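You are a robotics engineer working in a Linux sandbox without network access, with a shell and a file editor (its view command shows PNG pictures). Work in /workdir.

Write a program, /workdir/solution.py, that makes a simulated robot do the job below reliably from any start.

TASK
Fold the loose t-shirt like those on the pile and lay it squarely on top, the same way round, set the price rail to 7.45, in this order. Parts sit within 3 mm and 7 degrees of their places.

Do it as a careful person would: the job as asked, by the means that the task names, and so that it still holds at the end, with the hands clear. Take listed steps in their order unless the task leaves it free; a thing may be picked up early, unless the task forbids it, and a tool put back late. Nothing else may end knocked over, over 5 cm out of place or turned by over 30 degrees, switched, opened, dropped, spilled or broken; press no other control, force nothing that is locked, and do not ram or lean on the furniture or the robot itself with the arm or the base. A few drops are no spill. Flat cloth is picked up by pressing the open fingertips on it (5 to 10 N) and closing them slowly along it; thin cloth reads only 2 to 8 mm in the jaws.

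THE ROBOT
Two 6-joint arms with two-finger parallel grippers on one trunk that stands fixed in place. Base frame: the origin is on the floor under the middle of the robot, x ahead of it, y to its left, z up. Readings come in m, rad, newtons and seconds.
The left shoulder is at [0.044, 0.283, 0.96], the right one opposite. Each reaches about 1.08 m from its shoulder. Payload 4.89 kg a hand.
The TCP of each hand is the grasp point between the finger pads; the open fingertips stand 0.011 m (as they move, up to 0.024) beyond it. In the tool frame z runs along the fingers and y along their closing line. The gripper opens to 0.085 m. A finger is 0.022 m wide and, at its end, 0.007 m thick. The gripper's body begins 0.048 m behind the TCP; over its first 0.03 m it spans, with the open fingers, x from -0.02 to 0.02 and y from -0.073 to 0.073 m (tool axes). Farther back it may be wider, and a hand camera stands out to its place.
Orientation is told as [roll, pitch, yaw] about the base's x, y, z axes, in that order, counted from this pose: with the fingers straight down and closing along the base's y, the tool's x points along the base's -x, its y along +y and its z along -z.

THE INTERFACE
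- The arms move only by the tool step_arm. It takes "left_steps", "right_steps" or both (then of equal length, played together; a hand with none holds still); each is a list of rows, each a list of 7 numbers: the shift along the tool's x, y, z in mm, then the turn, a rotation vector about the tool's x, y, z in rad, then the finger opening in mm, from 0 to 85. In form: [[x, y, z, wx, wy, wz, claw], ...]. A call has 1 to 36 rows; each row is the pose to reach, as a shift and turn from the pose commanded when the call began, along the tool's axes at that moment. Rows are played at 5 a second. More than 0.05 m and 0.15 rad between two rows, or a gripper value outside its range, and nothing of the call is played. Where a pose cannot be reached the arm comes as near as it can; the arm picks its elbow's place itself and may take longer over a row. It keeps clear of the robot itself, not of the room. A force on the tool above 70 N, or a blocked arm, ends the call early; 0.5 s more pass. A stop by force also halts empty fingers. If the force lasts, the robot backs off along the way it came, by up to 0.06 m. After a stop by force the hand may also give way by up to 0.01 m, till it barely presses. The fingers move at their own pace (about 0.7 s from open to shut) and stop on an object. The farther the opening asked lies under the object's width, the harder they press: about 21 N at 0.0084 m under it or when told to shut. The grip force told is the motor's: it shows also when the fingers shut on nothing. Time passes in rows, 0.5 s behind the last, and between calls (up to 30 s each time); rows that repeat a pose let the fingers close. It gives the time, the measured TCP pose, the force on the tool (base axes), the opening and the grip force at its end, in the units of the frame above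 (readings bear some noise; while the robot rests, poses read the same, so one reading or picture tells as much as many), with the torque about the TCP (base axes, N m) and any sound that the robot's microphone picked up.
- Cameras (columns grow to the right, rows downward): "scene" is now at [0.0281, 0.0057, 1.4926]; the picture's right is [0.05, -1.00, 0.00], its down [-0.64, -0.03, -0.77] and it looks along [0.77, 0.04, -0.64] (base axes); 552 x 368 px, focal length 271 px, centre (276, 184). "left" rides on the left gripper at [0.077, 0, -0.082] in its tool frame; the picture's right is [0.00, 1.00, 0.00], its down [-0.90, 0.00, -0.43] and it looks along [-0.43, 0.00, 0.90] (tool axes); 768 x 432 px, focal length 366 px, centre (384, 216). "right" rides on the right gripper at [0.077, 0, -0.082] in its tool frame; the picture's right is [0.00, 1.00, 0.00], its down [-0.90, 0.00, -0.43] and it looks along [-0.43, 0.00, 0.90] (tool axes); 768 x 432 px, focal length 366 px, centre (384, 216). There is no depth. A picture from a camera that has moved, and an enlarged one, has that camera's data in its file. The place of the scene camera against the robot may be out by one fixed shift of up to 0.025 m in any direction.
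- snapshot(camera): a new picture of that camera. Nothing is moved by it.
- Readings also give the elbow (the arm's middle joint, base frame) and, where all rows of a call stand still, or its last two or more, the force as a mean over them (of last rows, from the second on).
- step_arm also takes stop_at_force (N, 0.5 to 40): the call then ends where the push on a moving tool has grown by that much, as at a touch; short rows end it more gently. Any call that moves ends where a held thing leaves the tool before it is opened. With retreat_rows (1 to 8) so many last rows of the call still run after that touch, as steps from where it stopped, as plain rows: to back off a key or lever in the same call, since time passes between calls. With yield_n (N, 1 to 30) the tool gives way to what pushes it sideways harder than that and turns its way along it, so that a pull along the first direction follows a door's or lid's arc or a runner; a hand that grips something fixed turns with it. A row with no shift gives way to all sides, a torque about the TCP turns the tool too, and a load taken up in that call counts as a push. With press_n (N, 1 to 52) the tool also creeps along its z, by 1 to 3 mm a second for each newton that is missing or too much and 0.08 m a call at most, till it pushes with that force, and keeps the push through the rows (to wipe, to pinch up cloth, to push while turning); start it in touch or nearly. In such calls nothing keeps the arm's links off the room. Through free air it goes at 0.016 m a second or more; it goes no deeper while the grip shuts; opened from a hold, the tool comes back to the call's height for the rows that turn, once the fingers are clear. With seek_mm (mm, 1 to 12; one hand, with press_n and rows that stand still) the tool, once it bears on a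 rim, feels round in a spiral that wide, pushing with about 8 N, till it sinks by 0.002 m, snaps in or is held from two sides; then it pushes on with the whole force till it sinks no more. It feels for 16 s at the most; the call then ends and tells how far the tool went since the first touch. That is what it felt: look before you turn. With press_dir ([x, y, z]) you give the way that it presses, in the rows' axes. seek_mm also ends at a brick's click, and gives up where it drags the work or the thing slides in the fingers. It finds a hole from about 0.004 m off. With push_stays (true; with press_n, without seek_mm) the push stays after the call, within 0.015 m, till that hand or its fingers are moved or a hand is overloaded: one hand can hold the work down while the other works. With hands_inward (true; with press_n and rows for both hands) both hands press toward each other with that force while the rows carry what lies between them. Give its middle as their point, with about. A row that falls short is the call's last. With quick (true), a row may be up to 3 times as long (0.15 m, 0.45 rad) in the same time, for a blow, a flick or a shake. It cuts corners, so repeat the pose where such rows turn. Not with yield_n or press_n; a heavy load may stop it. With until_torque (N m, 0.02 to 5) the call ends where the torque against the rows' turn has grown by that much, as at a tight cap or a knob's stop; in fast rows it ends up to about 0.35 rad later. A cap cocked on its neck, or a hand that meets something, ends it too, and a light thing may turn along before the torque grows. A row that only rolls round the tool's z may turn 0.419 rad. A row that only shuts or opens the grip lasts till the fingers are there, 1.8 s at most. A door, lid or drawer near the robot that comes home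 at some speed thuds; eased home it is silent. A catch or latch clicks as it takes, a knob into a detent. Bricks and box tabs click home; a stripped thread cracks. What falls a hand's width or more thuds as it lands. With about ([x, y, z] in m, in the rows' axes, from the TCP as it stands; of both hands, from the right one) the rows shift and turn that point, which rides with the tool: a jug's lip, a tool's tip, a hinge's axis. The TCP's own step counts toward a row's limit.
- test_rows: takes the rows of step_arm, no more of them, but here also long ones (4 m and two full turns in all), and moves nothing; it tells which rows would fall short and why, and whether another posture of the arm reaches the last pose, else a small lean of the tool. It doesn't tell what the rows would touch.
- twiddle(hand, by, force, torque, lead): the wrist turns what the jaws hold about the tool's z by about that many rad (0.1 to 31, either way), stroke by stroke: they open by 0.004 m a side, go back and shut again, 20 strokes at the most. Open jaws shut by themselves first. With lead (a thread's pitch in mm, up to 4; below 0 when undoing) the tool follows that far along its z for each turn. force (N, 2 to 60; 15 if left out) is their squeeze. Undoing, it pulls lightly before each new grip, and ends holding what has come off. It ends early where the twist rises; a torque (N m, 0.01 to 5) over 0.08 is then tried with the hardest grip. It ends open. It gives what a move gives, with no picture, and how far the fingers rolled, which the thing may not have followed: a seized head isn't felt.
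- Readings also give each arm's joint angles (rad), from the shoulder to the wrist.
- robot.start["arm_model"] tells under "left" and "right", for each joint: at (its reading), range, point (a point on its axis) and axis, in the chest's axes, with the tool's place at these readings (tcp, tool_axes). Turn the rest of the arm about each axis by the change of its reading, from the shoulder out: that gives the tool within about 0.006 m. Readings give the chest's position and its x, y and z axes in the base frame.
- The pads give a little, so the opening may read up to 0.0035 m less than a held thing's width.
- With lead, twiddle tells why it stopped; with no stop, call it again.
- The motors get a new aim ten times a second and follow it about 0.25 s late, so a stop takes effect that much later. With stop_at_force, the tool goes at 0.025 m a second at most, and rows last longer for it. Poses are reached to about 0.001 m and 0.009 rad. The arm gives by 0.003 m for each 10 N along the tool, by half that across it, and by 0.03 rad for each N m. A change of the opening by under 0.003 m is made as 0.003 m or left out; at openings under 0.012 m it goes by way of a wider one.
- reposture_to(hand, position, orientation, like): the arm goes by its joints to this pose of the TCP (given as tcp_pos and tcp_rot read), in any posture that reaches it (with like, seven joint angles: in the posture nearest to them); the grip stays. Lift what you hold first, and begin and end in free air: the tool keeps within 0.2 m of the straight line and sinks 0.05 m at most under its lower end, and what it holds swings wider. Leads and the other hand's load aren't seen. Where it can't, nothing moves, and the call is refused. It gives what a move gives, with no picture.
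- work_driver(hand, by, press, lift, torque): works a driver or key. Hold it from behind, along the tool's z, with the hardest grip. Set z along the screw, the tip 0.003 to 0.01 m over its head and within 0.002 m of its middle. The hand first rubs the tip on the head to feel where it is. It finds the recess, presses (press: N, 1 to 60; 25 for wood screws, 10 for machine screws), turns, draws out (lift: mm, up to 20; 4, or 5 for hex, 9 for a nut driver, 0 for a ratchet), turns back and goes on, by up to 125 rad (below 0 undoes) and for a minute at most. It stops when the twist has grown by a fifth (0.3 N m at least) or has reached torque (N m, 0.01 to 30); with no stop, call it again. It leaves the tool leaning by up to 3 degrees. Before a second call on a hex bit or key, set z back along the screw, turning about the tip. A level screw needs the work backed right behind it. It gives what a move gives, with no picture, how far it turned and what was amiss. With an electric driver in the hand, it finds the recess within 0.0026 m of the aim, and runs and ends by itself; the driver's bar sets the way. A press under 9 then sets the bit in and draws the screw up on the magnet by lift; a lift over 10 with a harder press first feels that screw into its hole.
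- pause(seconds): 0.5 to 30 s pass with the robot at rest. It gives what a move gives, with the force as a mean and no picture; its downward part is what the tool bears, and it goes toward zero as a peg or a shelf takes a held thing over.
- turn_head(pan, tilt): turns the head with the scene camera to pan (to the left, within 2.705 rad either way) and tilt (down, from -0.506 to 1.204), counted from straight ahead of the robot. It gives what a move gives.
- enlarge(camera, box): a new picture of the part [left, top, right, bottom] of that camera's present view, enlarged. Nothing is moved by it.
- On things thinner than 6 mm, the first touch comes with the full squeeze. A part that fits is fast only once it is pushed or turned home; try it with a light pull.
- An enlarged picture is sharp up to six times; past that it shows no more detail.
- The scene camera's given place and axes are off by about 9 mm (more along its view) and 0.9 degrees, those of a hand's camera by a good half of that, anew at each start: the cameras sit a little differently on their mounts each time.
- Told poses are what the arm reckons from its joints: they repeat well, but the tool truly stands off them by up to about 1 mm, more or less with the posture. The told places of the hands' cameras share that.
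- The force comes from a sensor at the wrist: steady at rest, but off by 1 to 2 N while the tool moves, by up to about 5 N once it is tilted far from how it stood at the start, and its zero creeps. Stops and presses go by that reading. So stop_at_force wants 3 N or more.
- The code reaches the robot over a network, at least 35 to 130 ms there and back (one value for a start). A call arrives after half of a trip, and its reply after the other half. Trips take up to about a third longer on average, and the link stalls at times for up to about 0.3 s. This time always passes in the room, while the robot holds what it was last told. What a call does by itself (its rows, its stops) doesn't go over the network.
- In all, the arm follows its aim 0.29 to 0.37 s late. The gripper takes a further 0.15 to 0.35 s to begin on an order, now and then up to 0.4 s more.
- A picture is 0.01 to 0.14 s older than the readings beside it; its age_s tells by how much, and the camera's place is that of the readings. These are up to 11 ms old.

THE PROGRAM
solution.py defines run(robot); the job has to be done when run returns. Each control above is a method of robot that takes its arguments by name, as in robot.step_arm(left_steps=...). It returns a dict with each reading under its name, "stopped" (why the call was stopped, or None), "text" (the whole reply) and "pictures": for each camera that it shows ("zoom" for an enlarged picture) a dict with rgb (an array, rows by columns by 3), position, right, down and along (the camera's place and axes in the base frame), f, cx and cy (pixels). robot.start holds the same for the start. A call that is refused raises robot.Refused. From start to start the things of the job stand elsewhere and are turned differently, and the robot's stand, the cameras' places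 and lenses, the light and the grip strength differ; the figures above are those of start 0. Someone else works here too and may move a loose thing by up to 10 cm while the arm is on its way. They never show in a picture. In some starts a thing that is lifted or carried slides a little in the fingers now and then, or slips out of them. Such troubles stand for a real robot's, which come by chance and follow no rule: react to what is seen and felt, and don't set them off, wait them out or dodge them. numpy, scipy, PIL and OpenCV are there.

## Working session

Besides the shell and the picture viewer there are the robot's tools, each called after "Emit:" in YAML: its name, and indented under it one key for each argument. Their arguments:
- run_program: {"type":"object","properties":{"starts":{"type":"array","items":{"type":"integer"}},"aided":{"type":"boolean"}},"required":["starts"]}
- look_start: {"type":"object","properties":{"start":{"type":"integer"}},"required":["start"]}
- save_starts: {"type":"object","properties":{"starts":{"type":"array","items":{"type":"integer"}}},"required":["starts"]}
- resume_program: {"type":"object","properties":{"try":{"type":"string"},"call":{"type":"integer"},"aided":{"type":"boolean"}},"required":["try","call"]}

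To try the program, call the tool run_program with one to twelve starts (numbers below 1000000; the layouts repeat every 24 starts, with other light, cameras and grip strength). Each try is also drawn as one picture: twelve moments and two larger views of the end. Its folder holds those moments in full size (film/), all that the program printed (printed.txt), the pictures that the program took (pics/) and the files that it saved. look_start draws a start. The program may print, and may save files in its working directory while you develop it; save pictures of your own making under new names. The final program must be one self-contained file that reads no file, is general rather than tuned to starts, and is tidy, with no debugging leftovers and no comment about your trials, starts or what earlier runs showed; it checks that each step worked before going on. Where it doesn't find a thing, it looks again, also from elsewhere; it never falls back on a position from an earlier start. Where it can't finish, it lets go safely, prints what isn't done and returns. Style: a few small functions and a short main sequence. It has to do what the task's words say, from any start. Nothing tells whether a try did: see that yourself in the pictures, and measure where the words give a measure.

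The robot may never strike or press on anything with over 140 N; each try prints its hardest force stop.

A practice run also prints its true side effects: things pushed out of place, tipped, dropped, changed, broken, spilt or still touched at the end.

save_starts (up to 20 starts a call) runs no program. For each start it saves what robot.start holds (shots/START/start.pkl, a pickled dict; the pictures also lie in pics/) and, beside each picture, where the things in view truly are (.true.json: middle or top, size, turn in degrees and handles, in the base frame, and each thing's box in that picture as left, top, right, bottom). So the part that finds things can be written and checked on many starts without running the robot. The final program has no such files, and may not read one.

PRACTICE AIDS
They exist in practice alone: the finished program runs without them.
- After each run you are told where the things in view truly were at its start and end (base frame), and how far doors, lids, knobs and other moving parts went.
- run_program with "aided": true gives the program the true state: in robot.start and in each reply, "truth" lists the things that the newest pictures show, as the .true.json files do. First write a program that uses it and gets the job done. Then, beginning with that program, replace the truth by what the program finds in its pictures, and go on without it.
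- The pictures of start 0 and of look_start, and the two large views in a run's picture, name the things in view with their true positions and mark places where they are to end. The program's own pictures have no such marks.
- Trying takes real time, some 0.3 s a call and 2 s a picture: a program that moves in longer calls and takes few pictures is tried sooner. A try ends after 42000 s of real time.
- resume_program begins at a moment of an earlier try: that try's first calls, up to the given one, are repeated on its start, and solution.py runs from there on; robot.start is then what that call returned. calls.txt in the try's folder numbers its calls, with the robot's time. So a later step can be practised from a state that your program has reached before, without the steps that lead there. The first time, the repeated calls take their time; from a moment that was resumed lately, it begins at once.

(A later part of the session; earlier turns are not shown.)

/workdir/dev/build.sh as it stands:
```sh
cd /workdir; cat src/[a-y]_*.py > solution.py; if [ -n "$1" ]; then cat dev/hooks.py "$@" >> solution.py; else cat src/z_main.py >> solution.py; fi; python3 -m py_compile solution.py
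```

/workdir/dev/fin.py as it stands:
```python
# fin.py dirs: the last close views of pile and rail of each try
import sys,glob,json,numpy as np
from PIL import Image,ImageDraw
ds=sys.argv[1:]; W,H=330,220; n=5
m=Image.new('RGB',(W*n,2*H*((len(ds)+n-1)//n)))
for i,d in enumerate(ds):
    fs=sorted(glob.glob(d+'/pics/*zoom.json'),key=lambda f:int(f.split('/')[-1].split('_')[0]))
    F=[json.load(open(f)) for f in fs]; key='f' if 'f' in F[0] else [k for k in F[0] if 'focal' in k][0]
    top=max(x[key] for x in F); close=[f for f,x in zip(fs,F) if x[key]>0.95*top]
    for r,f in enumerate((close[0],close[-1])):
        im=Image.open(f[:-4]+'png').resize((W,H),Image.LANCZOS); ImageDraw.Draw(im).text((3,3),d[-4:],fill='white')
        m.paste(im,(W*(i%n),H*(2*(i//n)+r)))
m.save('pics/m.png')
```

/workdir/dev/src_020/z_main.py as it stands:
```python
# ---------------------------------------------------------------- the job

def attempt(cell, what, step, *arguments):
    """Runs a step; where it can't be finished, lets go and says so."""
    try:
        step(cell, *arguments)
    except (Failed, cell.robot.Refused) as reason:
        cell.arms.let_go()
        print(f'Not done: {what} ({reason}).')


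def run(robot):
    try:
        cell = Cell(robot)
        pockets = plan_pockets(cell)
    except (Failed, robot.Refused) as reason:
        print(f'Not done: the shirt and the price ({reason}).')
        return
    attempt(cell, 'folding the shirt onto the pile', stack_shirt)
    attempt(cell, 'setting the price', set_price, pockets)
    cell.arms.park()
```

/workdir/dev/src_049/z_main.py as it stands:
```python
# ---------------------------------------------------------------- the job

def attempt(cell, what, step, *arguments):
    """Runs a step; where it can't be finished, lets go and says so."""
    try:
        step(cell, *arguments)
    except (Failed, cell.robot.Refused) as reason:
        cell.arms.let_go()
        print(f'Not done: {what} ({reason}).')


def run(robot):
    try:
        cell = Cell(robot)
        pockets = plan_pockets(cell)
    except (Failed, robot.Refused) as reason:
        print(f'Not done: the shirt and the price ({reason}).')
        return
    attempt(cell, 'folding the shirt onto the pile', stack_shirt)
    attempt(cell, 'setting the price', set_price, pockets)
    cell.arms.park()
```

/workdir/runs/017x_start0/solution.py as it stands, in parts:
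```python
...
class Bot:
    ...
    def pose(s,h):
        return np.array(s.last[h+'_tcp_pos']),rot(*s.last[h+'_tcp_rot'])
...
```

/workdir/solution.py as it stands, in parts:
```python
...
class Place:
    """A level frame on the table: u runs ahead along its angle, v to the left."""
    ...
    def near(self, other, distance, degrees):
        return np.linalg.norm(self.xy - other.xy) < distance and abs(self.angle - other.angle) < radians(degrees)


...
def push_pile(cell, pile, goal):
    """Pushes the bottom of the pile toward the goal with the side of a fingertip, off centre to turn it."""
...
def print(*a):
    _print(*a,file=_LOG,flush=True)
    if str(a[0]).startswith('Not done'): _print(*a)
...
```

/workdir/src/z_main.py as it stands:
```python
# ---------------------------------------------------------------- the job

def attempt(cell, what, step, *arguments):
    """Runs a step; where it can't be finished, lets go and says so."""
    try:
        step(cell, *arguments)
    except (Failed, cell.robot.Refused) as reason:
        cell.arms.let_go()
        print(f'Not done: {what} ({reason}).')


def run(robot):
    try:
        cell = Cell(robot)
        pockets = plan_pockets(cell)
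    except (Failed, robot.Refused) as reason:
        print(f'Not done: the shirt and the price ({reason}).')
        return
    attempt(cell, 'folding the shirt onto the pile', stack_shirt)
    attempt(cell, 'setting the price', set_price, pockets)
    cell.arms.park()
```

View /workdir/pics/m.png

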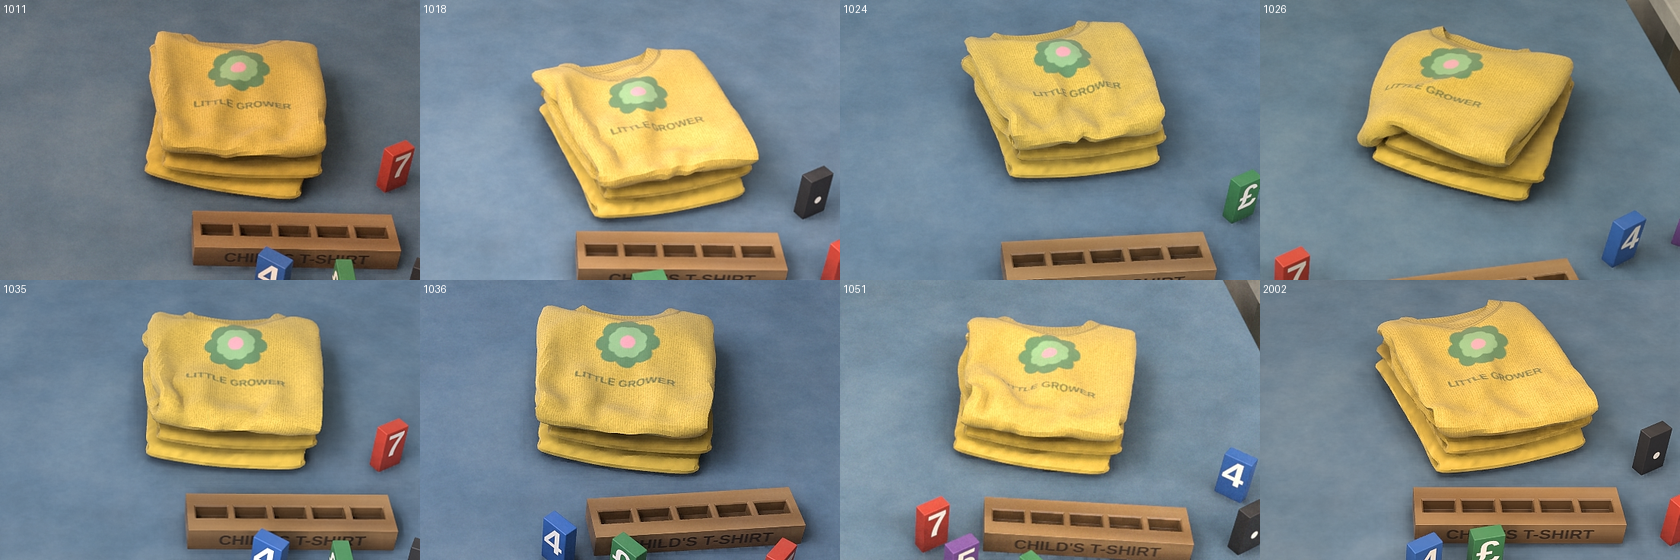

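```bash
cd /workdir; bash dev/build.sh; grep -n -E "print\(|open\(|pickle|truth" solution.py; awk 'length>120' solution.py; cp solution.py dev/final_054.py; md5sum solution.py
```

```text
1112:        print(f'Not done: {what} ({reason}).')
1120:        print(f'Not done: the shirt and the price ({reason}).')
1494e3a65f9c7479d229c1df2d553012  solution.py
```

Emit:
run_program:
  starts: [2010,2011,2012,2013,2014,2015,2016,2017,2018,2019]

```text
start 2010: the program ran to its end; ended at 576 s after 291 calls; force stops 0; side effects: none; picture: runs/054_start2010/film.png
truly, at the start (base frame, m): yellow t-shirt middle [0.877, 0.276, 0.742], its own corners (two of the hem, then the upper outer ends) [[0.632, 0.13, 0.742], [0.661, 0.462, 0.742], [1.013, 0.518, 0.743], [0.97, 0.015, 0.743]], the middle of its top edge [1.079, 0.259, 0.742], 100% lying open; price rail middle [0.688, -0.239, 0.753], turned -82.0 degrees; green pound tile middle [0.615, -0.188, 0.766], turned 96.0 degrees; red seven tile middle [0.658, 0.014, 0.766], turned 24.0 degrees; black point tile middle [0.62, -0.302, 0.766], turned -112.0 degrees; blue four tile middle [0.731, -0.015, 0.766], turned -138.0 degrees; purple five tile middle [0.768, -0.471, 0.766], turned 59.0 degrees; folded yellow t-shirt middle [0.969, -0.275, 0.771], turned -121.0 degrees; folded yellow t-shirt middle [0.967, -0.267, 0.75], turned -124.0 degrees
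truly, at the end (base frame, m): yellow t-shirt middle [0.942, -0.248, 0.795], its own corners (two of the hem, then the upper outer ends) [[1.043, -0.202, 0.786], [1.018, -0.297, 0.791], [1.004, -0.266, 0.801], [0.969, -0.26, 0.801]], the middle of its top edge [1.058, -0.265, 0.783], 29% lying open; price rail middle [0.685, -0.237, 0.753], turned -81.0 degrees; green pound tile middle [0.674, -0.161, 0.779], turned 98.0 degrees; red seven tile middle [0.68, -0.199, 0.779], turned 98.0 degrees; black point tile middle [0.685, -0.237, 0.779], turned -82.0 degrees; blue four tile middle [0.69, -0.274, 0.779], turned -82.0 degrees; purple five tile middle [0.696, -0.312, 0.779], turned 99.0 degrees; blue seed tube middle [0.736, -0.85, 0.769], turned -90.0 degrees; soil tamper middle [0.803, -0.85, 0.775], turned -90.0 degrees
Not done: folding the shirt onto the pile (the pile is out of reach).

start 2011: the program ran to its end; ended at 990 s after 511 calls; force stops 0; side effects: none; picture: runs/054_start2011/film.png
truly, at the start (base frame, m): yellow t-shirt middle [0.963, 0.315, 0.742], its own corners (two of the hem, then the upper outer ends) [[0.711, 0.182, 0.742], [0.757, 0.512, 0.742], [1.112, 0.549, 0.743], [1.042, 0.049, 0.743]], the middle of its top edge [1.164, 0.287, 0.742], 100% lying open; price rail middle [0.762, -0.227, 0.753], turned -96.0 degrees; green pound tile middle [0.681, -0.164, 0.766], turned -146.0 degrees; red seven tile middle [0.732, 0.049, 0.766], turned -17.0 degrees; black point tile middle [0.721, -0.018, 0.766], turned -178.0 degrees; blue four tile middle [0.825, -0.391, 0.766], turned -132.0 degrees; purple five tile middle [0.782, -0.016, 0.766], turned 28.0 degrees; folded yellow t-shirt middle [0.986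, -0.199, 0.771], turned -113.0 degrees; folded yellow t-shirt middle [0.984, -0.191, 0.75], turned -116.0 degrees
truly, at the end (base frame, m): yellow t-shirt middle [0.972, -0.211, 0.797], its own corners (two of the hem, then the upper outer ends) [[1.082, -0.16, 0.783], [1.041, -0.255, 0.793], [1.028, -0.224, 0.793], [1.016, -0.217, 0.808]], the middle of its top edge [1.082, -0.229, 0.783], 28% lying open; price rail middle [0.762, -0.227, 0.753], turned -96.0 degrees; green pound tile middle [0.77, -0.152, 0.779], turned -96.0 degrees; red seven tile middle [0.766, -0.19, 0.779], turned 84.0 degrees; black point tile middle [0.762, -0.227, 0.779], turned -96.0 degrees; blue four tile middle [0.758, -0.265, 0.779], turned -96.0 degrees; purple five tile middle [0.754, -0.302, 0.779], turned 84.0 degrees; blue seed tube middle [0.786, -0.8, 0.769], turned -90.0 degrees; soil tamper middle [0.853, -0.8, 0.775], turned -90.0 degrees; dust blower middle [0.786, -0.866, 0.782], turned -90.0 degrees

start 2012: the program ran to its end; ended at 531 s after 292 calls; force stops 0; side effects: none; picture: runs/054_start2012/film.png
truly, at the start (base frame, m): yellow t-shirt middle [0.871, 0.23, 0.742], its own corners (two of the hem, then the upper outer ends) [[0.637, 0.067, 0.742], [0.643, 0.4, 0.742], [0.991, 0.48, 0.743], [0.981, -0.025, 0.743]], the middle of its top edge [1.074, 0.226, 0.742], 100% lying open; price rail middle [0.652, -0.187, 0.753], turned -92.0 degrees; green pound tile middle [0.653, -0.446, 0.766], turned -9.0 degrees; red seven tile middle [0.654, -0.01, 0.766], turned 15.0 degrees; black point tile middle [0.747, -0.293, 0.766], turned -110.0 degrees; blue four tile middle [0.752, -0.366, 0.766], turned 170.0 degrees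; purple five tile middle [0.678, -0.057, 0.766], turned -18.0 degrees; folded yellow t-shirt middle [0.959, -0.253, 0.771], turned -122.0 degrees; folded yellow t-shirt middle [0.957, -0.245, 0.75], turned -125.0 degrees
truly, at the end (base frame, m): yellow t-shirt middle [0.934, -0.246, 0.795], its own corners (two of the hem, then the upper outer ends) [[1.035, -0.239, 0.789], [1.013, -0.29, 0.791], [0.979, -0.258, 0.787], [0.966, -0.291, 0.803]], the middle of its top edge [1.042, -0.275, 0.783], 28% lying open; price rail middle [0.65, -0.186, 0.753], turned -92.0 degrees; green pound tile middle [0.653, -0.111, 0.779], turned 87.0 degrees; red seven tile middle [0.652, -0.148, 0.779], turned 87.0 degrees; black point tile middle [0.65, -0.186, 0.779], turned -92.0 degrees; blue four tile middle [0.649, -0.224, 0.779], turned -92.0 degrees; purple five tile middle [0.647, -0.263, 0.779], turned 88.0 degrees; blue seed tube middle [0.736, -0.85, 0.769], turned -90.0 degrees; soil tamper middle [0.803, -0.85, 0.775], turned -90.0 degrees

start 2013: the program ran to its end; ended at 558 s after 284 calls; force stops 0; side effects: none; picture: runs/054_start2013/film.png
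truly, at the start (base frame, m): yellow t-shirt middle [0.885, 0.318, 0.742], its own corners (two of the hem, then the upper outer ends) [[0.654, 0.151, 0.742], [0.654, 0.484, 0.742], [0.999, 0.57, 0.743], [1.0, 0.065, 0.743]], the middle of its top edge [1.088, 0.318, 0.742], 100% lying open; price rail middle [0.717, -0.239, 0.753], turned -90.0 degrees; green pound tile middle [0.628, -0.001, 0.766], turned -1.0 degrees; red seven tile middle [0.633, -0.224, 0.766], turned 69.0 degrees; black point tile middle [0.751, -0.397, 0.766], turned 72.0 degrees; blue four tile middle [0.66, -0.057, 0.766], turned -143.0 degrees; purple five tile middle [0.745, -0.008, 0.766], turned 143.0 degrees; folded yellow t-shirt middle [0.898, -0.158, 0.771], turned -94.0 degrees
truly, at the end (base frame, m): yellow t-shirt middle [0.886, -0.155, 0.795], its own corners (two of the hem, then the upper outer ends) [[0.98, -0.116, 0.789], [0.966, -0.192, 0.79], [0.935, -0.157, 0.787], [0.934, -0.175, 0.801]], the middle of its top edge [1.002, -0.167, 0.783], 30% lying open; price rail middle [0.717, -0.241, 0.753], turned -90.0 degrees; green pound tile middle [0.717, -0.165, 0.779], turned 90.0 degrees; red seven tile middle [0.717, -0.203, 0.779], turned 90.0 degrees; black point tile middle [0.717, -0.241, 0.779], turned 90.0 degrees; blue four tile middle [0.717, -0.279, 0.779], turned -90.0 degrees; purple five tile middle [0.716, -0.317, 0.779], turned -90.0 degrees; blue seed tube middle [0.736, -0.8, 0.769], turned -90.0 degrees; soil tamper middle [0.803, -0.8, 0.775], turned -90.0 degrees; dust blower middle [0.736, -0.866, 0.782], turned -90.0 degrees; purple seed tube middle [0.669, -0.932, 0.769], turned -90.0 degrees; yellow seed tube middle [0.803, -0.866, 0.769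], turned -90.0 degrees

start 2014: the program ran to its end; ended at 525 s after 268 calls; force stops 0; side effects: none; picture: runs/054_start2014/film.png
truly, at the start (base frame, m): yellow t-shirt middle [0.899, 0.239, 0.742], its own corners (two of the hem, then the upper outer ends) [[0.682, 0.054, 0.742], [0.655, 0.385, 0.742], [0.993, 0.499, 0.743], [1.034, -0.004, 0.743]], the middle of its top edge [1.101, 0.255, 0.742], 100% lying open; price rail middle [0.695, -0.261, 0.753], turned -83.0 degrees; green pound tile middle [0.626, -0.395, 0.766], turned 63.0 degrees; red seven tile middle [0.62, -0.195, 0.766], turned 99.0 degrees; black point tile middle [0.687, -0.409, 0.766], turned 15.0 degrees; blue four tile middle [0.683, -0.039, 0.766], turned -114.0 degrees; purple five tile middle [0.742, -0.04, 0.766], turned -127.0 degrees; folded yellow t-shirt middle [0.897, -0.325, 0.771], turned -93.0 degrees; folded yellow t-shirt middle [0.895, -0.325, 0.75], turned -96.0 degrees
truly, at the end (base frame, m): yellow t-shirt middle [0.881, -0.321, 0.796], its own corners (two of the hem, then the upper outer ends) [[0.98, -0.289, 0.791], [0.962, -0.341, 0.795], [0.936, -0.316, 0.794], [0.914, -0.322, 0.805]], the middle of its top edge [0.996, -0.32, 0.783], 26% lying open; price rail middle [0.695, -0.26, 0.753], turned -83.0 degrees; green pound tile middle [0.686, -0.185, 0.779], turned 97.0 degrees; red seven tile middle [0.69, -0.222, 0.779], turned 97.0 degrees; black point tile middle [0.695, -0.26, 0.779], turned 97.0 degrees; blue four tile middle [0.7, -0.298, 0.779], turned -83.0 degrees; purple five tile middle [0.704, -0.336, 0.779], turned -83.0 degrees; blue seed tube middle [0.736, -0.85, 0.769], turned -90.0 degrees;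 soil tamper middle [0.803, -0.85, 0.775], turned -90.0 degrees

start 2015: the program ran to its end; ended at 454 s after 245 calls; force stops 0; side effects: none; picture: runs/054_start2015/film.png
truly, at the start (base frame, m): yellow t-shirt middle [0.867, 0.261, 0.742], its own corners (two of the hem, then the upper outer ends) [[0.657, 0.068, 0.742], [0.617, 0.399, 0.742], [0.951, 0.526, 0.743], [1.011, 0.025, 0.743]], the middle of its top edge [1.069, 0.286, 0.742], 100% lying open; price rail middle [0.717, -0.274, 0.753], turned -87.0 degrees; green pound tile middle [0.692, -0.133, 0.766], turned 173.0 degrees; red seven tile middle [0.634, -0.241, 0.766], turned 55.0 degrees; black point tile middle [0.733, -0.415, 0.766], turned -149.0 degrees; blue four tile middle [0.772, -0.266, 0.766], turned 85.0 degrees; purple five tile middle [0.645, -0.388, 0.766], turned -98.0 degrees
truly, at the end (base frame, m): yellow t-shirt middle [0.975, -0.149, 0.795], its own corners (two of the hem, then the upper outer ends) [[1.057, -0.08, 0.789], [1.059, -0.168, 0.796], [1.021, -0.11, 0.787], [1.032, -0.184, 0.805]], the middle of its top edge [1.095, -0.153, 0.783], 29% lying open; price rail middle [0.716, -0.272, 0.753], turned -87.0 degrees; green pound tile middle [0.712, -0.196, 0.779], turned -88.0 degrees; red seven tile middle [0.714, -0.233, 0.779], turned 92.0 degrees; black point tile middle [0.715, -0.271, 0.779], turned -87.0 degrees; blue four tile middle [0.718, -0.309, 0.779], turned 93.0 degrees; purple five tile middle [0.719, -0.348, 0.779], turned -87.0 degrees; blue seed tube middle [0.736, -0.85, 0.769], turned -90.0 degrees; soil tamper middle [0.803, -0.85, 0.775], turned -90.0 degrees

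start 2016: the program ran to its end; ended at 472 s after 248 calls; force stops 0; side effects: none; picture: runs/054_start2016/film.png
truly, at the start (base frame, m): yellow t-shirt middle [0.864, 0.236, 0.742], its own corners (two of the hem, then the upper outer ends) [[0.639, 0.061, 0.742], [0.627, 0.394, 0.742], [0.97, 0.492, 0.743], [0.988, -0.012, 0.743]], the middle of its top edge [1.067, 0.243, 0.742], 100% lying open; price rail middle [0.727, -0.258, 0.753], turned -89.0 degrees; green pound tile middle [0.725, -0.429, 0.766], turned 48.0 degrees; red seven tile middle [0.65, -0.094, 0.766], turned -138.0 degrees; black point tile middle [0.646, -0.343, 0.766], turned -120.0 degrees; blue four tile middle [0.689, 0.025, 0.766], turned 173.0 degrees; purple five tile middle [0.644, -0.275, 0.766], turned 133.0 degrees; folded yellow t-shirt middle [0.948, -0.196, 0.771], turned -59.0 degrees; folded yellow t-shirt middle [0.944, -0.198, 0.75], turned -61.0 degrees
truly, at the end (base frame, m): yellow t-shirt middle [0.94, -0.205, 0.795], its own corners (two of the hem, then the upper outer ends) [[1.003, -0.14, 0.787], [1.03, -0.21, 0.789], [0.994, -0.191, 0.79], [0.991, -0.208, 0.808]], the middle of its top edge [1.049, -0.17, 0.783], 30% lying open; price rail middle [0.723, -0.258, 0.753], turned -90.0 degrees; green pound tile middle [0.723, -0.182, 0.779], turned 90.0 degrees; red seven tile middle [0.723, -0.22, 0.779], turned -89.0 degrees; black point tile middle [0.723, -0.258, 0.779], turned -90.0 degrees; blue four tile middle [0.723, -0.296, 0.779], turned -90.0 degrees; purple five tile middle [0.723, -0.334, 0.779], turned -89.0 degrees; blue seed tube middle [0.736, -0.85, 0.769], turned -90.0 degrees; soil tamper middle [0.803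, -0.85, 0.775], turned -90.0 degrees

start 2017: the program ran to its end; ended at 740 s after 374 calls; force stops 0; side effects: none; picture: runs/054_start2017/film.png
truly, at the start (base frame, m): yellow t-shirt middle [0.928, 0.319, 0.742], its own corners (two of the hem, then the upper outer ends) [[0.674, 0.19, 0.742], [0.725, 0.519, 0.742], [1.08, 0.55, 0.743], [1.003, 0.052, 0.743]], the middle of its top edge [1.129, 0.288, 0.742], 100% lying open; price rail middle [0.69, -0.257, 0.753], turned 82.0 degrees; green pound tile middle [0.7, 0.069, 0.766], turned 41.0 degrees; red seven tile middle [0.726, 0.003, 0.766], turned 164.0 degrees; black point tile middle [0.778, -0.089, 0.766], turned 19.0 degrees; blue four tile middle [0.706, -0.083, 0.766], turned -57.0 degrees; purple five tile middle [0.635, -0.063, 0.766], turned 136.0 degrees
truly, at the end (base frame, m): yellow t-shirt middle [0.943, -0.063, 0.795], its own corners (two of the hem, then the upper outer ends) [[1.022, -0.032, 0.79], [1.021, -0.101, 0.788], [1.002, -0.071, 0.787], [0.994, -0.047, 0.794]], the middle of its top edge [1.061, -0.046, 0.783], 29% lying open; price rail middle [0.691, -0.255, 0.753], turned 82.0 degrees; green pound tile middle [0.681, -0.33, 0.779], turned -98.0 degrees; red seven tile middle [0.686, -0.292, 0.779], turned -98.0 degrees; black point tile middle [0.691, -0.255, 0.779], turned 83.0 degrees; blue four tile middle [0.696, -0.217, 0.779], turned 82.0 degrees; purple five tile middle [0.702, -0.18, 0.779], turned -98.0 degrees; blue seed tube middle [0.736, -0.75, 0.769], turned -90.0 degrees; dust blower middle [0.736, -0.816, 0.782], turned -90.0 degrees; soil tamper middle [0.803, -0.75, 0.775], turned -90.0 degrees; purple seed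 tube middle [0.669, -0.882, 0.769], turned -90.0 degrees; yellow seed tube middle [0.803, -0.816, 0.769], turned -90.0 degrees; red seed tube middle [0.736, -0.882, 0.769], turned -90.0 degrees

start 2018: the program ran to its end; ended at 542 s after 276 calls; force stops 0; side effects: none; picture: runs/054_start2018/film.png
truly, at the start (base frame, m): yellow t-shirt middle [0.891, 0.198, 0.742], its own corners (two of the hem, then the upper outer ends) [[0.657, 0.035, 0.742], [0.662, 0.368, 0.742], [1.01, 0.448, 0.743], [1.002, -0.057, 0.743]], the middle of its top edge [1.094, 0.194, 0.742], 100% lying open; price rail middle [0.715, -0.324, 0.753], turned -97.0 degrees; green pound tile middle [0.675, -0.054, 0.766], turned -147.0 degrees; red seven tile middle [0.695, -0.152, 0.766], turned 82.0 degrees; black point tile middle [0.653, -0.463, 0.766], turned 44.0 degrees; blue four tile middle [0.631, -0.044, 0.766], turned 72.0 degrees; purple five tile middle [0.649, -0.337, 0.766], turned -95.0 degrees
truly, at the end (base frame, m): yellow t-shirt middle [1.0, -0.242, 0.795], its own corners (two of the hem, then the upper outer ends) [[1.082, -0.201, 0.789], [1.091, -0.255, 0.793], [1.065, -0.254, 0.803], [1.035, -0.255, 0.805]], the middle of its top edge [1.116, -0.217, 0.783], 27% lying open; price rail middle [0.716, -0.328, 0.753], turned -97.0 degrees; green pound tile middle [0.725, -0.252, 0.779], turned -97.0 degrees; red seven tile middle [0.72, -0.29, 0.779], turned 84.0 degrees; black point tile middle [0.715, -0.328, 0.779], turned 83.0 degrees; blue four tile middle [0.711, -0.366, 0.779], turned 83.0 degrees; purple five tile middle [0.707, -0.403, 0.779], turned -97.0 degrees; blue seed tube middle [0.736, -0.9, 0.769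], turned -90.0 degrees

start 2019: the program ran to its end; ended at 561 s after 286 calls; force stops 0; side effects: none; picture: runs/054_start2019/film.png
truly, at the start (base frame, m): yellow t-shirt middle [0.959, 0.345, 0.742], its own corners (two of the hem, then the upper outer ends) [[0.709, 0.207, 0.742], [0.749, 0.538, 0.742], [1.104, 0.582, 0.743], [1.043, 0.081, 0.743]], the middle of its top edge [1.161, 0.32, 0.742], 100% lying open; price rail middle [0.77, -0.16, 0.753], turned -90.0 degrees; green pound tile middle [0.691, -0.195, 0.766], turned 0.0 degrees; red seven tile middle [0.714, -0.028, 0.766], turned -56.0 degrees; black point tile middle [0.698, -0.274, 0.766], turned -115.0 degrees; blue four tile middle [0.707, -0.133, 0.766], turned -127.0 degrees; purple five tile middle [0.811, 0.099, 0.766], turned -137.0 degrees
truly, at the end (base frame, m): yellow t-shirt middle [0.965, -0.124, 0.796], its own corners (two of the hem, then the upper outer ends) [[1.056, -0.079, 0.785], [1.045, -0.165, 0.792], [1.021, -0.151, 0.795], [1.011, -0.13, 0.804]], the middle of its top edge [1.078, -0.132, 0.783], 27% lying open; price rail middle [0.77, -0.162, 0.753], turned -90.0 degrees; green pound tile middle [0.77, -0.086, 0.779], turned 89.0 degrees; red seven tile middle [0.77, -0.124, 0.779], turned 90.0 degrees; black point tile middle [0.77, -0.162, 0.779], turned -90.0 degrees; blue four tile middle [0.769, -0.2, 0.779], turned -90.0 degrees; purple five tile middle [0.77, -0.238, 0.779], turned 90.0 degrees; blue seed tube middle [0.786, -0.75, 0.769], turned -90.0 degrees; dust blower middle [0.786, -0.816, 0.782], turned -90.0 degrees; soil tamper middle [0.853, -0.75, 0.775], turned -90.0 degrees; purple seed tube middle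 [0.719, -0.882, 0.769], turned -90.0 degrees; yellow seed tube middle [0.853, -0.816, 0.769], turned -90.0 degrees; red seed tube middle [0.786, -0.882, 0.769], turned -90.0 degrees
```

```bash
cd /workdir; python3 dev/fin.py runs/054*; for d in runs/036_start1026 runs/053_start1026 runs/036_start1020 runs/045_start1036 runs/053_start1051 runs/045_start1051 runs/053_start1011 runs/046_start1069; do echo ${d#runs/} $(grep "^find_pile" $d/log.txt | sed 's/find_pile -> //; s/ t=.*//' | uniq | tr '\n' ' '); done
```

```text
036_start1026 (0.969 -0.273 -33.4) (0.969 -0.273 -33.5) (0.955 -0.060 2.8) (0.955 -0.060 2.0) (0.935 -0.156 -16.2) (0.951 -0.252 -18.6) (0.962 -0.295 -26.3)
053_start1026 (0.969 -0.273 -33.3) (0.969 -0.273 -33.4) (0.950 -0.068 1.3) (0.951 -0.068 1.2) (0.942 -0.161 -9.0) (0.950 -0.255 -15.3) (0.959 -0.286 -25.9) (0.960 -0.285 -24.8)
036_start1020 (0.992 -0.239 24.3) (0.992 -0.239 24.4) (0.955 -0.082 13.8) (0.956 -0.084 15.9) (0.981 -0.178 18.1) (0.993 -0.247 19.3) (0.994 -0.246 18.5)
045_start1036 (0.915 -0.209 -6.9) (0.915 -0.210 -6.9) (0.916 -0.122 -0.7) (0.913 -0.128 -4.8) (0.914 -0.216 -1.9) (0.913 -0.216 0.8)
053_start1051 (0.987 -0.197 -24.8) (0.985 -0.197 -26.0) (0.952 -0.062 2.2) (0.950 -0.061 2.6) (0.958 -0.156 -6.4) (0.977 -0.217 -16.3)
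045_start1051 (0.986 -0.198 -25.9) (0.987 -0.197 -25.1) (0.948 -0.056 2.5) (0.945 -0.061 -2.3) (0.957 -0.161 -9.6) (0.985 -0.216 -14.1) (0.984 -0.216 -15.7)
053_start1011 (0.981 -0.107 -20.3) (0.980 -0.106 -20.0) (0.963 -0.066 1.2) (0.954 -0.059 0.1) (0.960 -0.054 4.4) (0.967 -0.112 -2.9) (0.968 -0.112 -3.1)
046_start1069 (0.987 -0.204 -17.7) (0.987 -0.202 -17.2) (0.949 -0.062 2.4) (0.952 -0.070 -2.6) (0.954 -0.178 -16.8) (0.999 -0.207 -15.8) (0.999 -0.207 -15.9)
```

View /workdir/pics/m.png

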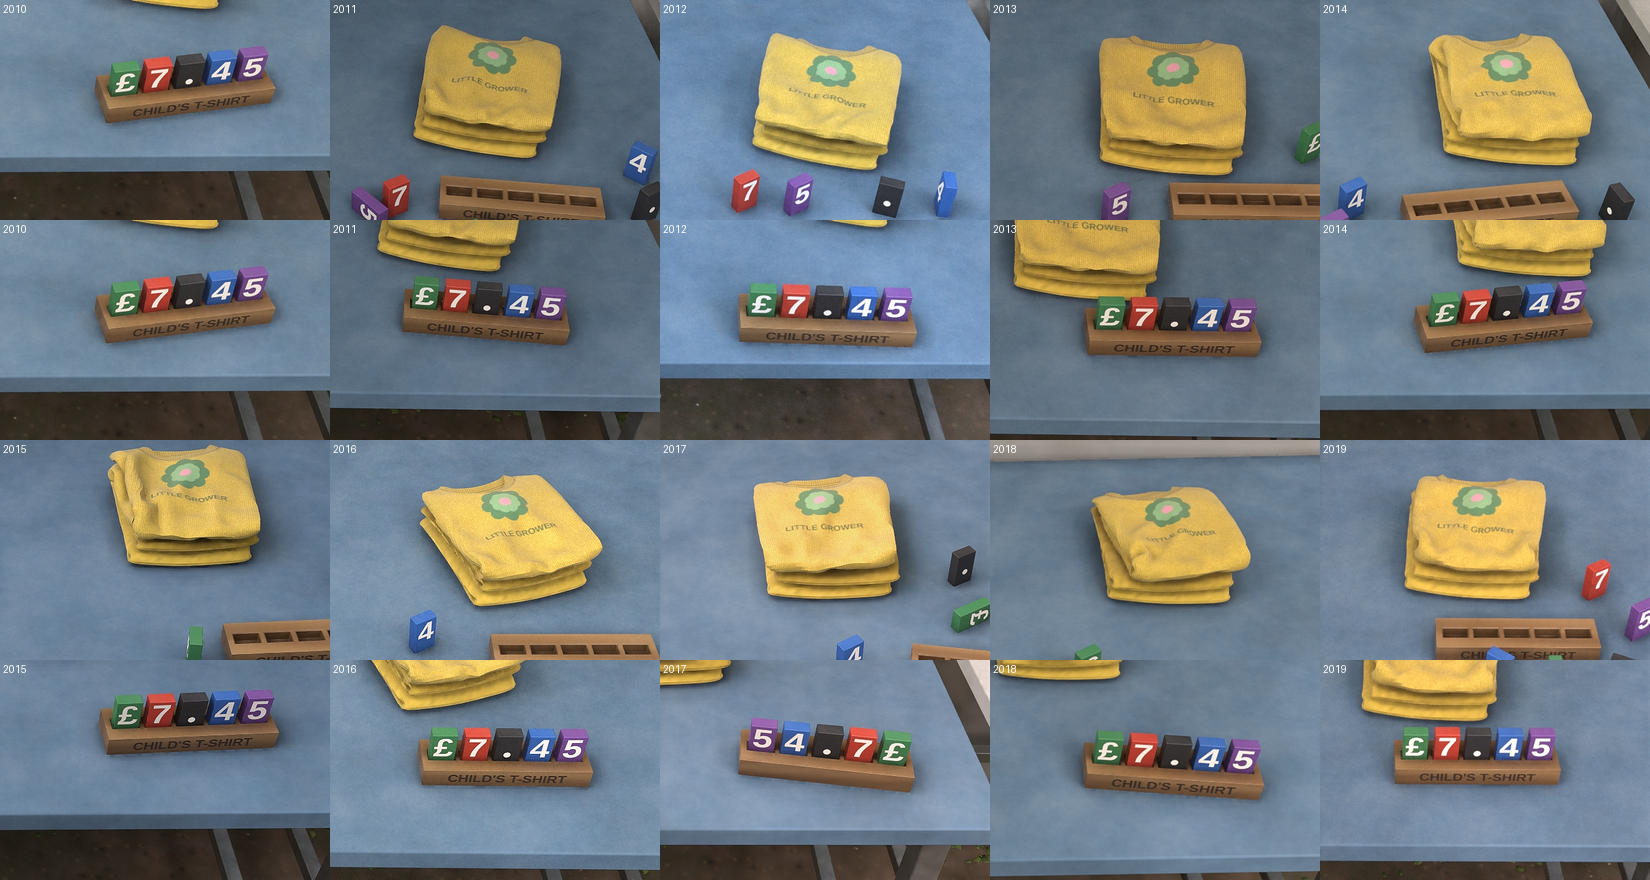

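```bash
cd /workdir; cat > dev/pp.py <<'EOF'
import sys,importlib.util,numpy as np
spec=importlib.util.spec_from_file_location('s',sys.argv[1]); S=importlib.util.module_from_spec(spec); spec.loader.exec_module(S)
class A(S.Arms):
    def __init__(s): s.table=0.74; s.log=[]; s.pose={}
    def park(s): pass
    def lift(s,*a): pass
    def move(s,h,*p,**k): s.log.append((h,p[-1])); s.pose[h]=p[-1]; return True
class C:
    def cloth_has_moved(s): return False
def one(p,g):
    c=C(); c.arms=A()
    try: S.push_pile(c,p,g)
    except S.Failed: return None
    (h,a),(_,b)=c.arms.log[:2]; return h,a,b
P=lambda x,y,a:S.Place((x,y),np.radians(a))
print(one(P(0.948,-0.25,-10),P(0.969,-0.273,-33)))
rng=np.random.default_rng(0)
for home in [(0.969,-0.273,-33),(0.958,-0.249,-33),(0.986,-0.197,-25),(0.992,-0.239,24),(1.03,-0.24,5),(0.896,-0.325,-4),(1.01,-0.24,10),(0.946,-0.197,30),(0.98,-0.107,-20)]:
    bad=[];n=0
    for i in range(60):
        p=(home[0]+rng.uniform(-0.04,0.02),home[1]+rng.uniform(-0.03,0.06),home[2]*rng.uniform(0.1,1))
        if P(*p).near(P(*home),0.025,23): continue
        n+=1
        if one(P(*p),P(*home)) is None: bad.append(np.round(np.subtract(p,home)*[1000,1000,1]).astype(int).tolist())
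    print(home,len(bad),n,bad[:6])
EOF
time python3 dev/pp.py solution.py
```

```text
('right', Pose(tip=array([ 0.90637436, -0.12821954,  0.012     ]), axes=array([[-6.54240682e-01,  7.38485494e-01,  1.63120523e-01],
       [ 7.16549319e-01,  6.74269364e-01, -1.78655811e-01],
       [-2.41921896e-01, -5.37174517e-17, -9.70295726e-01]]), opening=0), Pose(tip=array([ 0.95289089, -0.17916621,  0.012     ]), axes=array([[-6.54240682e-01,  7.38485494e-01,  1.63120523e-01],
       [ 7.16549319e-01,  6.74269364e-01, -1.78655811e-01],
       [-2.41921896e-01, -5.37174517e-17, -9.70295726e-01]]), opening=0))
(0.969, -0.273, -33) 13 41 [[-2, -6, 28], [16, 43, 30], [19, 32, 10], [1, 5, 26], [8, -9, 28], [16, -20, 8]]
(0.958, -0.249, -33) 11 39 [[12, -8, 26], [19, 23, 20], [6, 52, 26], [-2, 15, 25], [20, 40, 15], [5, 47, 26]]
(0.986, -0.197, -25) 13 39 [[11, 44, 14], [10, 38, 7], [15, 44, 18], [3, 58, 10], [19, 45, 5], [13, 27, 14]]
(0.992, -0.239, 24) 7 39 [[11, 50, -20], [18, -24, -5], [17, -27, -20], [12, 50, -11], [11, 29, -16], [17, 34, -2]]
(1.03, -0.24, 5) 8 37 [[20, 53, -3], [13, 22, -3], [14, 38, -2], [11, -30, -2], [13, 49, -2], [10, 39, -3]]
(0.896, -0.325, -4) 2 36 [[16, 20, 0], [16, 27, 3]]
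(1.01, -0.24, 10) 6 31 [[2, 59, -3], [14, -29, -4], [1, 58, -2], [14, 33, -7], [14, 42, -6], [2, 33, -5]]
(0.946, -0.197, 30) 4 44 [[20, 29, -15], [18, -23, -23], [20, -23, -8], [20, 35, -18]]
(0.98, -0.107, -20) 9 43 [[19, 22, 16], [15, 24, 16], [15, 39, 11], [19, 57, 18], [19, -26, 3], [14, -29, 0]]
real	0m1.278s
user	0m1.295s
sys	0m0.099s
```

```bash
cd /workdir && md5sum solution.py && cat src/e_pile.py && cat dev/pp.py && cat src/z_main.py
```

```text
1494e3a65f9c7479d229c1df2d553012  solution.py
# ---------------------------------------------------------------- the pile

PILE_HEIGHT = 0.042
ALL_LAYERS = 3.7  # the jaws read more than this many mm when they hold the side flaps too
PILE_RIM = [(0.110, 0.050, 0.027), (0.088, 0.088, 0.032), (-0.012, 0.093, 0.034), (-0.105, 0.084, 0.027),
            (-0.116, 0.062, 0.027)]
PILE = np.array([(u, side * v, h - below) for side in (1, -1) for below in (0, 0.021) for u, v, h in PILE_RIM])
FULL_PILE = np.vstack([PILE, PILE + 0.03 * UP])


def find_pile(cell, shape=PILE, good=0.006):
    pile = cell.find(cell.survey(), 'yellow', shape, radians([-25, 25]), good)
    if not pile:
        raise Failed('the pile was not found')
    cell.pile_outline = pile.points(shape)
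    return pile


def over_pile(pile, u, height, pitch, opening=0):
    """The hands over the pile's top, a little left of its middle as the packet hangs a little to the right."""
    return vee(Place(pile(0, 0.008), pile.angle), u, PILE_HEIGHT + height, pitch, opening)


def laying_path(pile):
    """The hands' way from where the hanging collar meets the pile's far edge to where the crease lies down."""
    return [over_pile(pile, *stop) for stop in [(0.10, 0.235, 68), (0.097, 0.195, 65), (-0.1, 0.014, 45)]]


def can_lay(arms, pile, spare=0.0):
    beyond = Place(pile(spare), pile.angle)
    return all(arms.reaches(hand, pose) for poses in laying_path(beyond) for hand, pose in poses.items())


def draw_pile(cell, pile):
    """Draws the pile by the least amount that lets both hands lay the shirt on it; tells whether it was touched."""
    easy = Place((min(pile.xy[0], 0.945), -0.05), np.clip(pile.angle, radians(4), radians(13)))
    places = (pile.toward(easy, share) for share in np.linspace(0, 1, 21))
    goal = next((place for place in places if can_lay(cell.arms, place, 0.012)), easy)
    return slide(cell, 'right', pile(-0.01, 0, PILE_HEIGHT - 0.004), 0.3, [pile, goal])


def lay_down(arms, pile):
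    """Lays the hanging packet on the pile, collar first, and draws the open jaws off its crease."""
    far, *down = laying_path(pile)
    drawing_off = [over_pile(pile, u, height, 45, 30) for u, height in [(-0.1, 0.014), (-0.107, 0.018), (-0.16, 0.04)]]
    arms.go([far, far] + down + down[-1:], step=0.012)
    arms.go(drawing_off, step=0.012)
    arms.lift(0.16)


def lay_on_pile(cell, packet, pile, last_try):
    """Lifts the packet by its crease and lays it face up on the pile, or else back; tells whether it is on the pile."""
    arms, crease = cell.arms, find_crease(cell, packet)
    lifting = [vee(crease, *stop) for stop in [(0.005, 0.02, 0), (-0.065, 0.17, 10), (-0.105, 0.29, 30)]]
    back_down = [vee(crease, *stop) for stop in [(-0.2, 0.26, 30), (-0.2, 0.2, 20), (0.015, 0.016, 0)]]
    pinched = pinch(cell, crease_grips(crease), toward=dict.fromkeys(SIDES, crease.u))
    if pinched and (last_try or holds_cloth(arms, ALL_LAYERS)):
        arms.go(lifting + laying_path(pile)[:1] * 3, step=0.02)
        seen = cell.find([cell.zoom(pile.xy, 0.6)], 'yellow', PILE, [pile.angle], 0.002) or pile
        pile = pile if seen.near(pile, 0.015, 8) else seen
        if holds_cloth(arms) and can_lay(arms, pile):
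            lay_down(arms, pile)
            return True
        arms.go(back_down, step=0.015)
    arms.let_go()
    return False


def push_pile(cell, pile, goal):
    """Pushes the bottom of the pile toward the goal with the side of a fingertip, off centre to turn it."""
    arms, gap = cell.arms, np.linalg.norm(goal.xy - pile.xy)
    way = Place(pile.xy, bearing(goal.xy - pile.xy) if gap > 0.025 else pile.angle - np.pi / 2)
    side, wanted = np.copysign(1, way.angle), np.clip(gap, 0.025, 0.09)
    aside = -0.0064 * np.clip(goal.angle - pile.angle, -0.25, 0.25) / wanted
    line = way.points(np.array([(-back, aside, 0) for back in np.arange(0, 0.2, 0.002)])) - pile()
    back = 0.002 * np.sum((abs(line @ pile.u) < 0.113) & (abs(line @ pile.v) < 0.09)) + 0.011

    def stroke(distance, pitch):
        axes = aim(way.angle - side * np.pi / 2, pitch, side * radians(14), side * np.pi / 2)
        start, end = (Pose(way(u - back, aside, 0.012), axes, 0) for u in (-0.025, distance))
        return [start.moved(0.1 * UP + side * 0.04 * way.v), start, end]

    arms.park()
    for distance in (wanted, 0.7 * wanted, 0.4 * wanted):
        for pitch in radians(np.arange(37)):
            poses = stroke(distance * (1 + aside ** 2 / 0.0064), pitch)
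            for hand in SIDES:
                if all(arms.reaches(hand, pose) for pose in poses):
                    if arms.move(hand, *poses[:2]) and not cell.cloth_has_moved():
                        arms.move(hand, poses[2], step=0.008)
                        arms.move(hand, arms.pose[hand].moved(-0.025 * way.u))
                    return arms.lift(0.14)
    raise Failed('the pile is out of reach')


def return_pile(cell, home):
    """Pushes the pile back to where it stood before it was drawn within reach."""
    for _ in range(7):
        pile = find_pile(cell, FULL_PILE, 0.012)
        if pile.near(home, 0.025, 23):
            return
        push_pile(cell, pile, home)
    raise Failed('the pile is not back in its place')


def sticks_out(cell):
    """How far cloth shows beyond the outline of a neat pile of three."""
    pile = find_pile(cell, FULL_PILE, 0.012)
    view = cell.overlook(pile.xy, 0.4)
    stack = blobs(view.painted('yellow'), 5)[0]
    gap = (stack @ DIRECTIONS.T).max(0) - (view.pixels(pile.points(FULL_PILE)) @ DIRECTIONS.T).max(0)
    return gap.max() * np.linalg.norm(pile() - view.place) / view.focal


def stack_shirt(cell):
    """Folds the shirt and lays it on the pile, which is drawn within reach for that and then put back."""
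    pile = find_pile(cell)
    clear_tiles(cell, pile)
    packet, home = fold_shirt(cell), None
    try:
        for go in range(10):
            packet, pile = turn_packet(cell, packet), find_pile(cell)
            if not can_lay(cell.arms, pile):
                home = (home or pile) if draw_pile(cell, pile) else home
            elif lay_on_pile(cell, packet, pile, last_try=go > 4):
                break
            packet = find_shirt(cell, ['packet'], packet.angle).place
        else:
            raise Failed('the folded shirt could not be laid on the pile')
    finally:
        if home:
            return_pile(cell, home)
    if sticks_out(cell) > 0.018:
        raise Failed('the shirt does not lie squarely on the pile')


import sys,importlib.util,numpy as np
spec=importlib.util.spec_from_file_location('s',sys.argv[1]); S=importlib.util.module_from_spec(spec); spec.loader.exec_module(S)
class A(S.Arms):
    def __init__(s): s.table=0.74; s.log=[]; s.pose={}
    def park(s): pass
    def lift(s,*a): pass
    def move(s,h,*p,**k): s.log.append((h,p[-1])); s.pose[h]=p[-1]; return True
class C:
    def cloth_has_moved(s): return False
def one(p,g):
    c=C(); c.arms=A()
    try: S.push_pile(c,p,g)
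    except S.Failed: return None
    (h,a),(_,b)=c.arms.log[:2]; return h,a,b
P=lambda x,y,a:S.Place((x,y),np.radians(a))
print(one(P(0.948,-0.25,-10),P(0.969,-0.273,-33)))
rng=np.random.default_rng(0)
for home in [(0.969,-0.273,-33),(0.958,-0.249,-33),(0.986,-0.197,-25),(0.992,-0.239,24),(1.03,-0.24,5),(0.896,-0.325,-4),(1.01,-0.24,10),(0.946,-0.197,30),(0.98,-0.107,-20)]:
    bad=[];n=0
    for i in range(60):
        p=(home[0]+rng.uniform(-0.04,0.02),home[1]+rng.uniform(-0.03,0.06),home[2]*rng.uniform(0.1,1))
        if P(*p).near(P(*home),0.025,23): continue
        n+=1
        if one(P(*p),P(*home)) is None: bad.append(np.round(np.subtract(p,home)*[1000,1000,1]).astype(int).tolist())
    print(home,len(bad),n,bad[:6])
# ---------------------------------------------------------------- the job

def attempt(cell, what, step, *arguments):
    """Runs a step; where it can't be finished, lets go and says so."""
    try:
        step(cell, *arguments)
    except (Failed, cell.robot.Refused) as reason:
        cell.arms.let_go()
        print(f'Not done: {what} ({reason}).')


def run(robot):
    try:
        cell = Cell(robot)
        pockets = plan_pockets(cell)
    except (Failed, robot.Refused) as reason:
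        print(f'Not done: the shirt and the price ({reason}).')
        return
    attempt(cell, 'folding the shirt onto the pile', stack_shirt)
    attempt(cell, 'setting the price', set_price, pockets)
    cell.arms.park()
```

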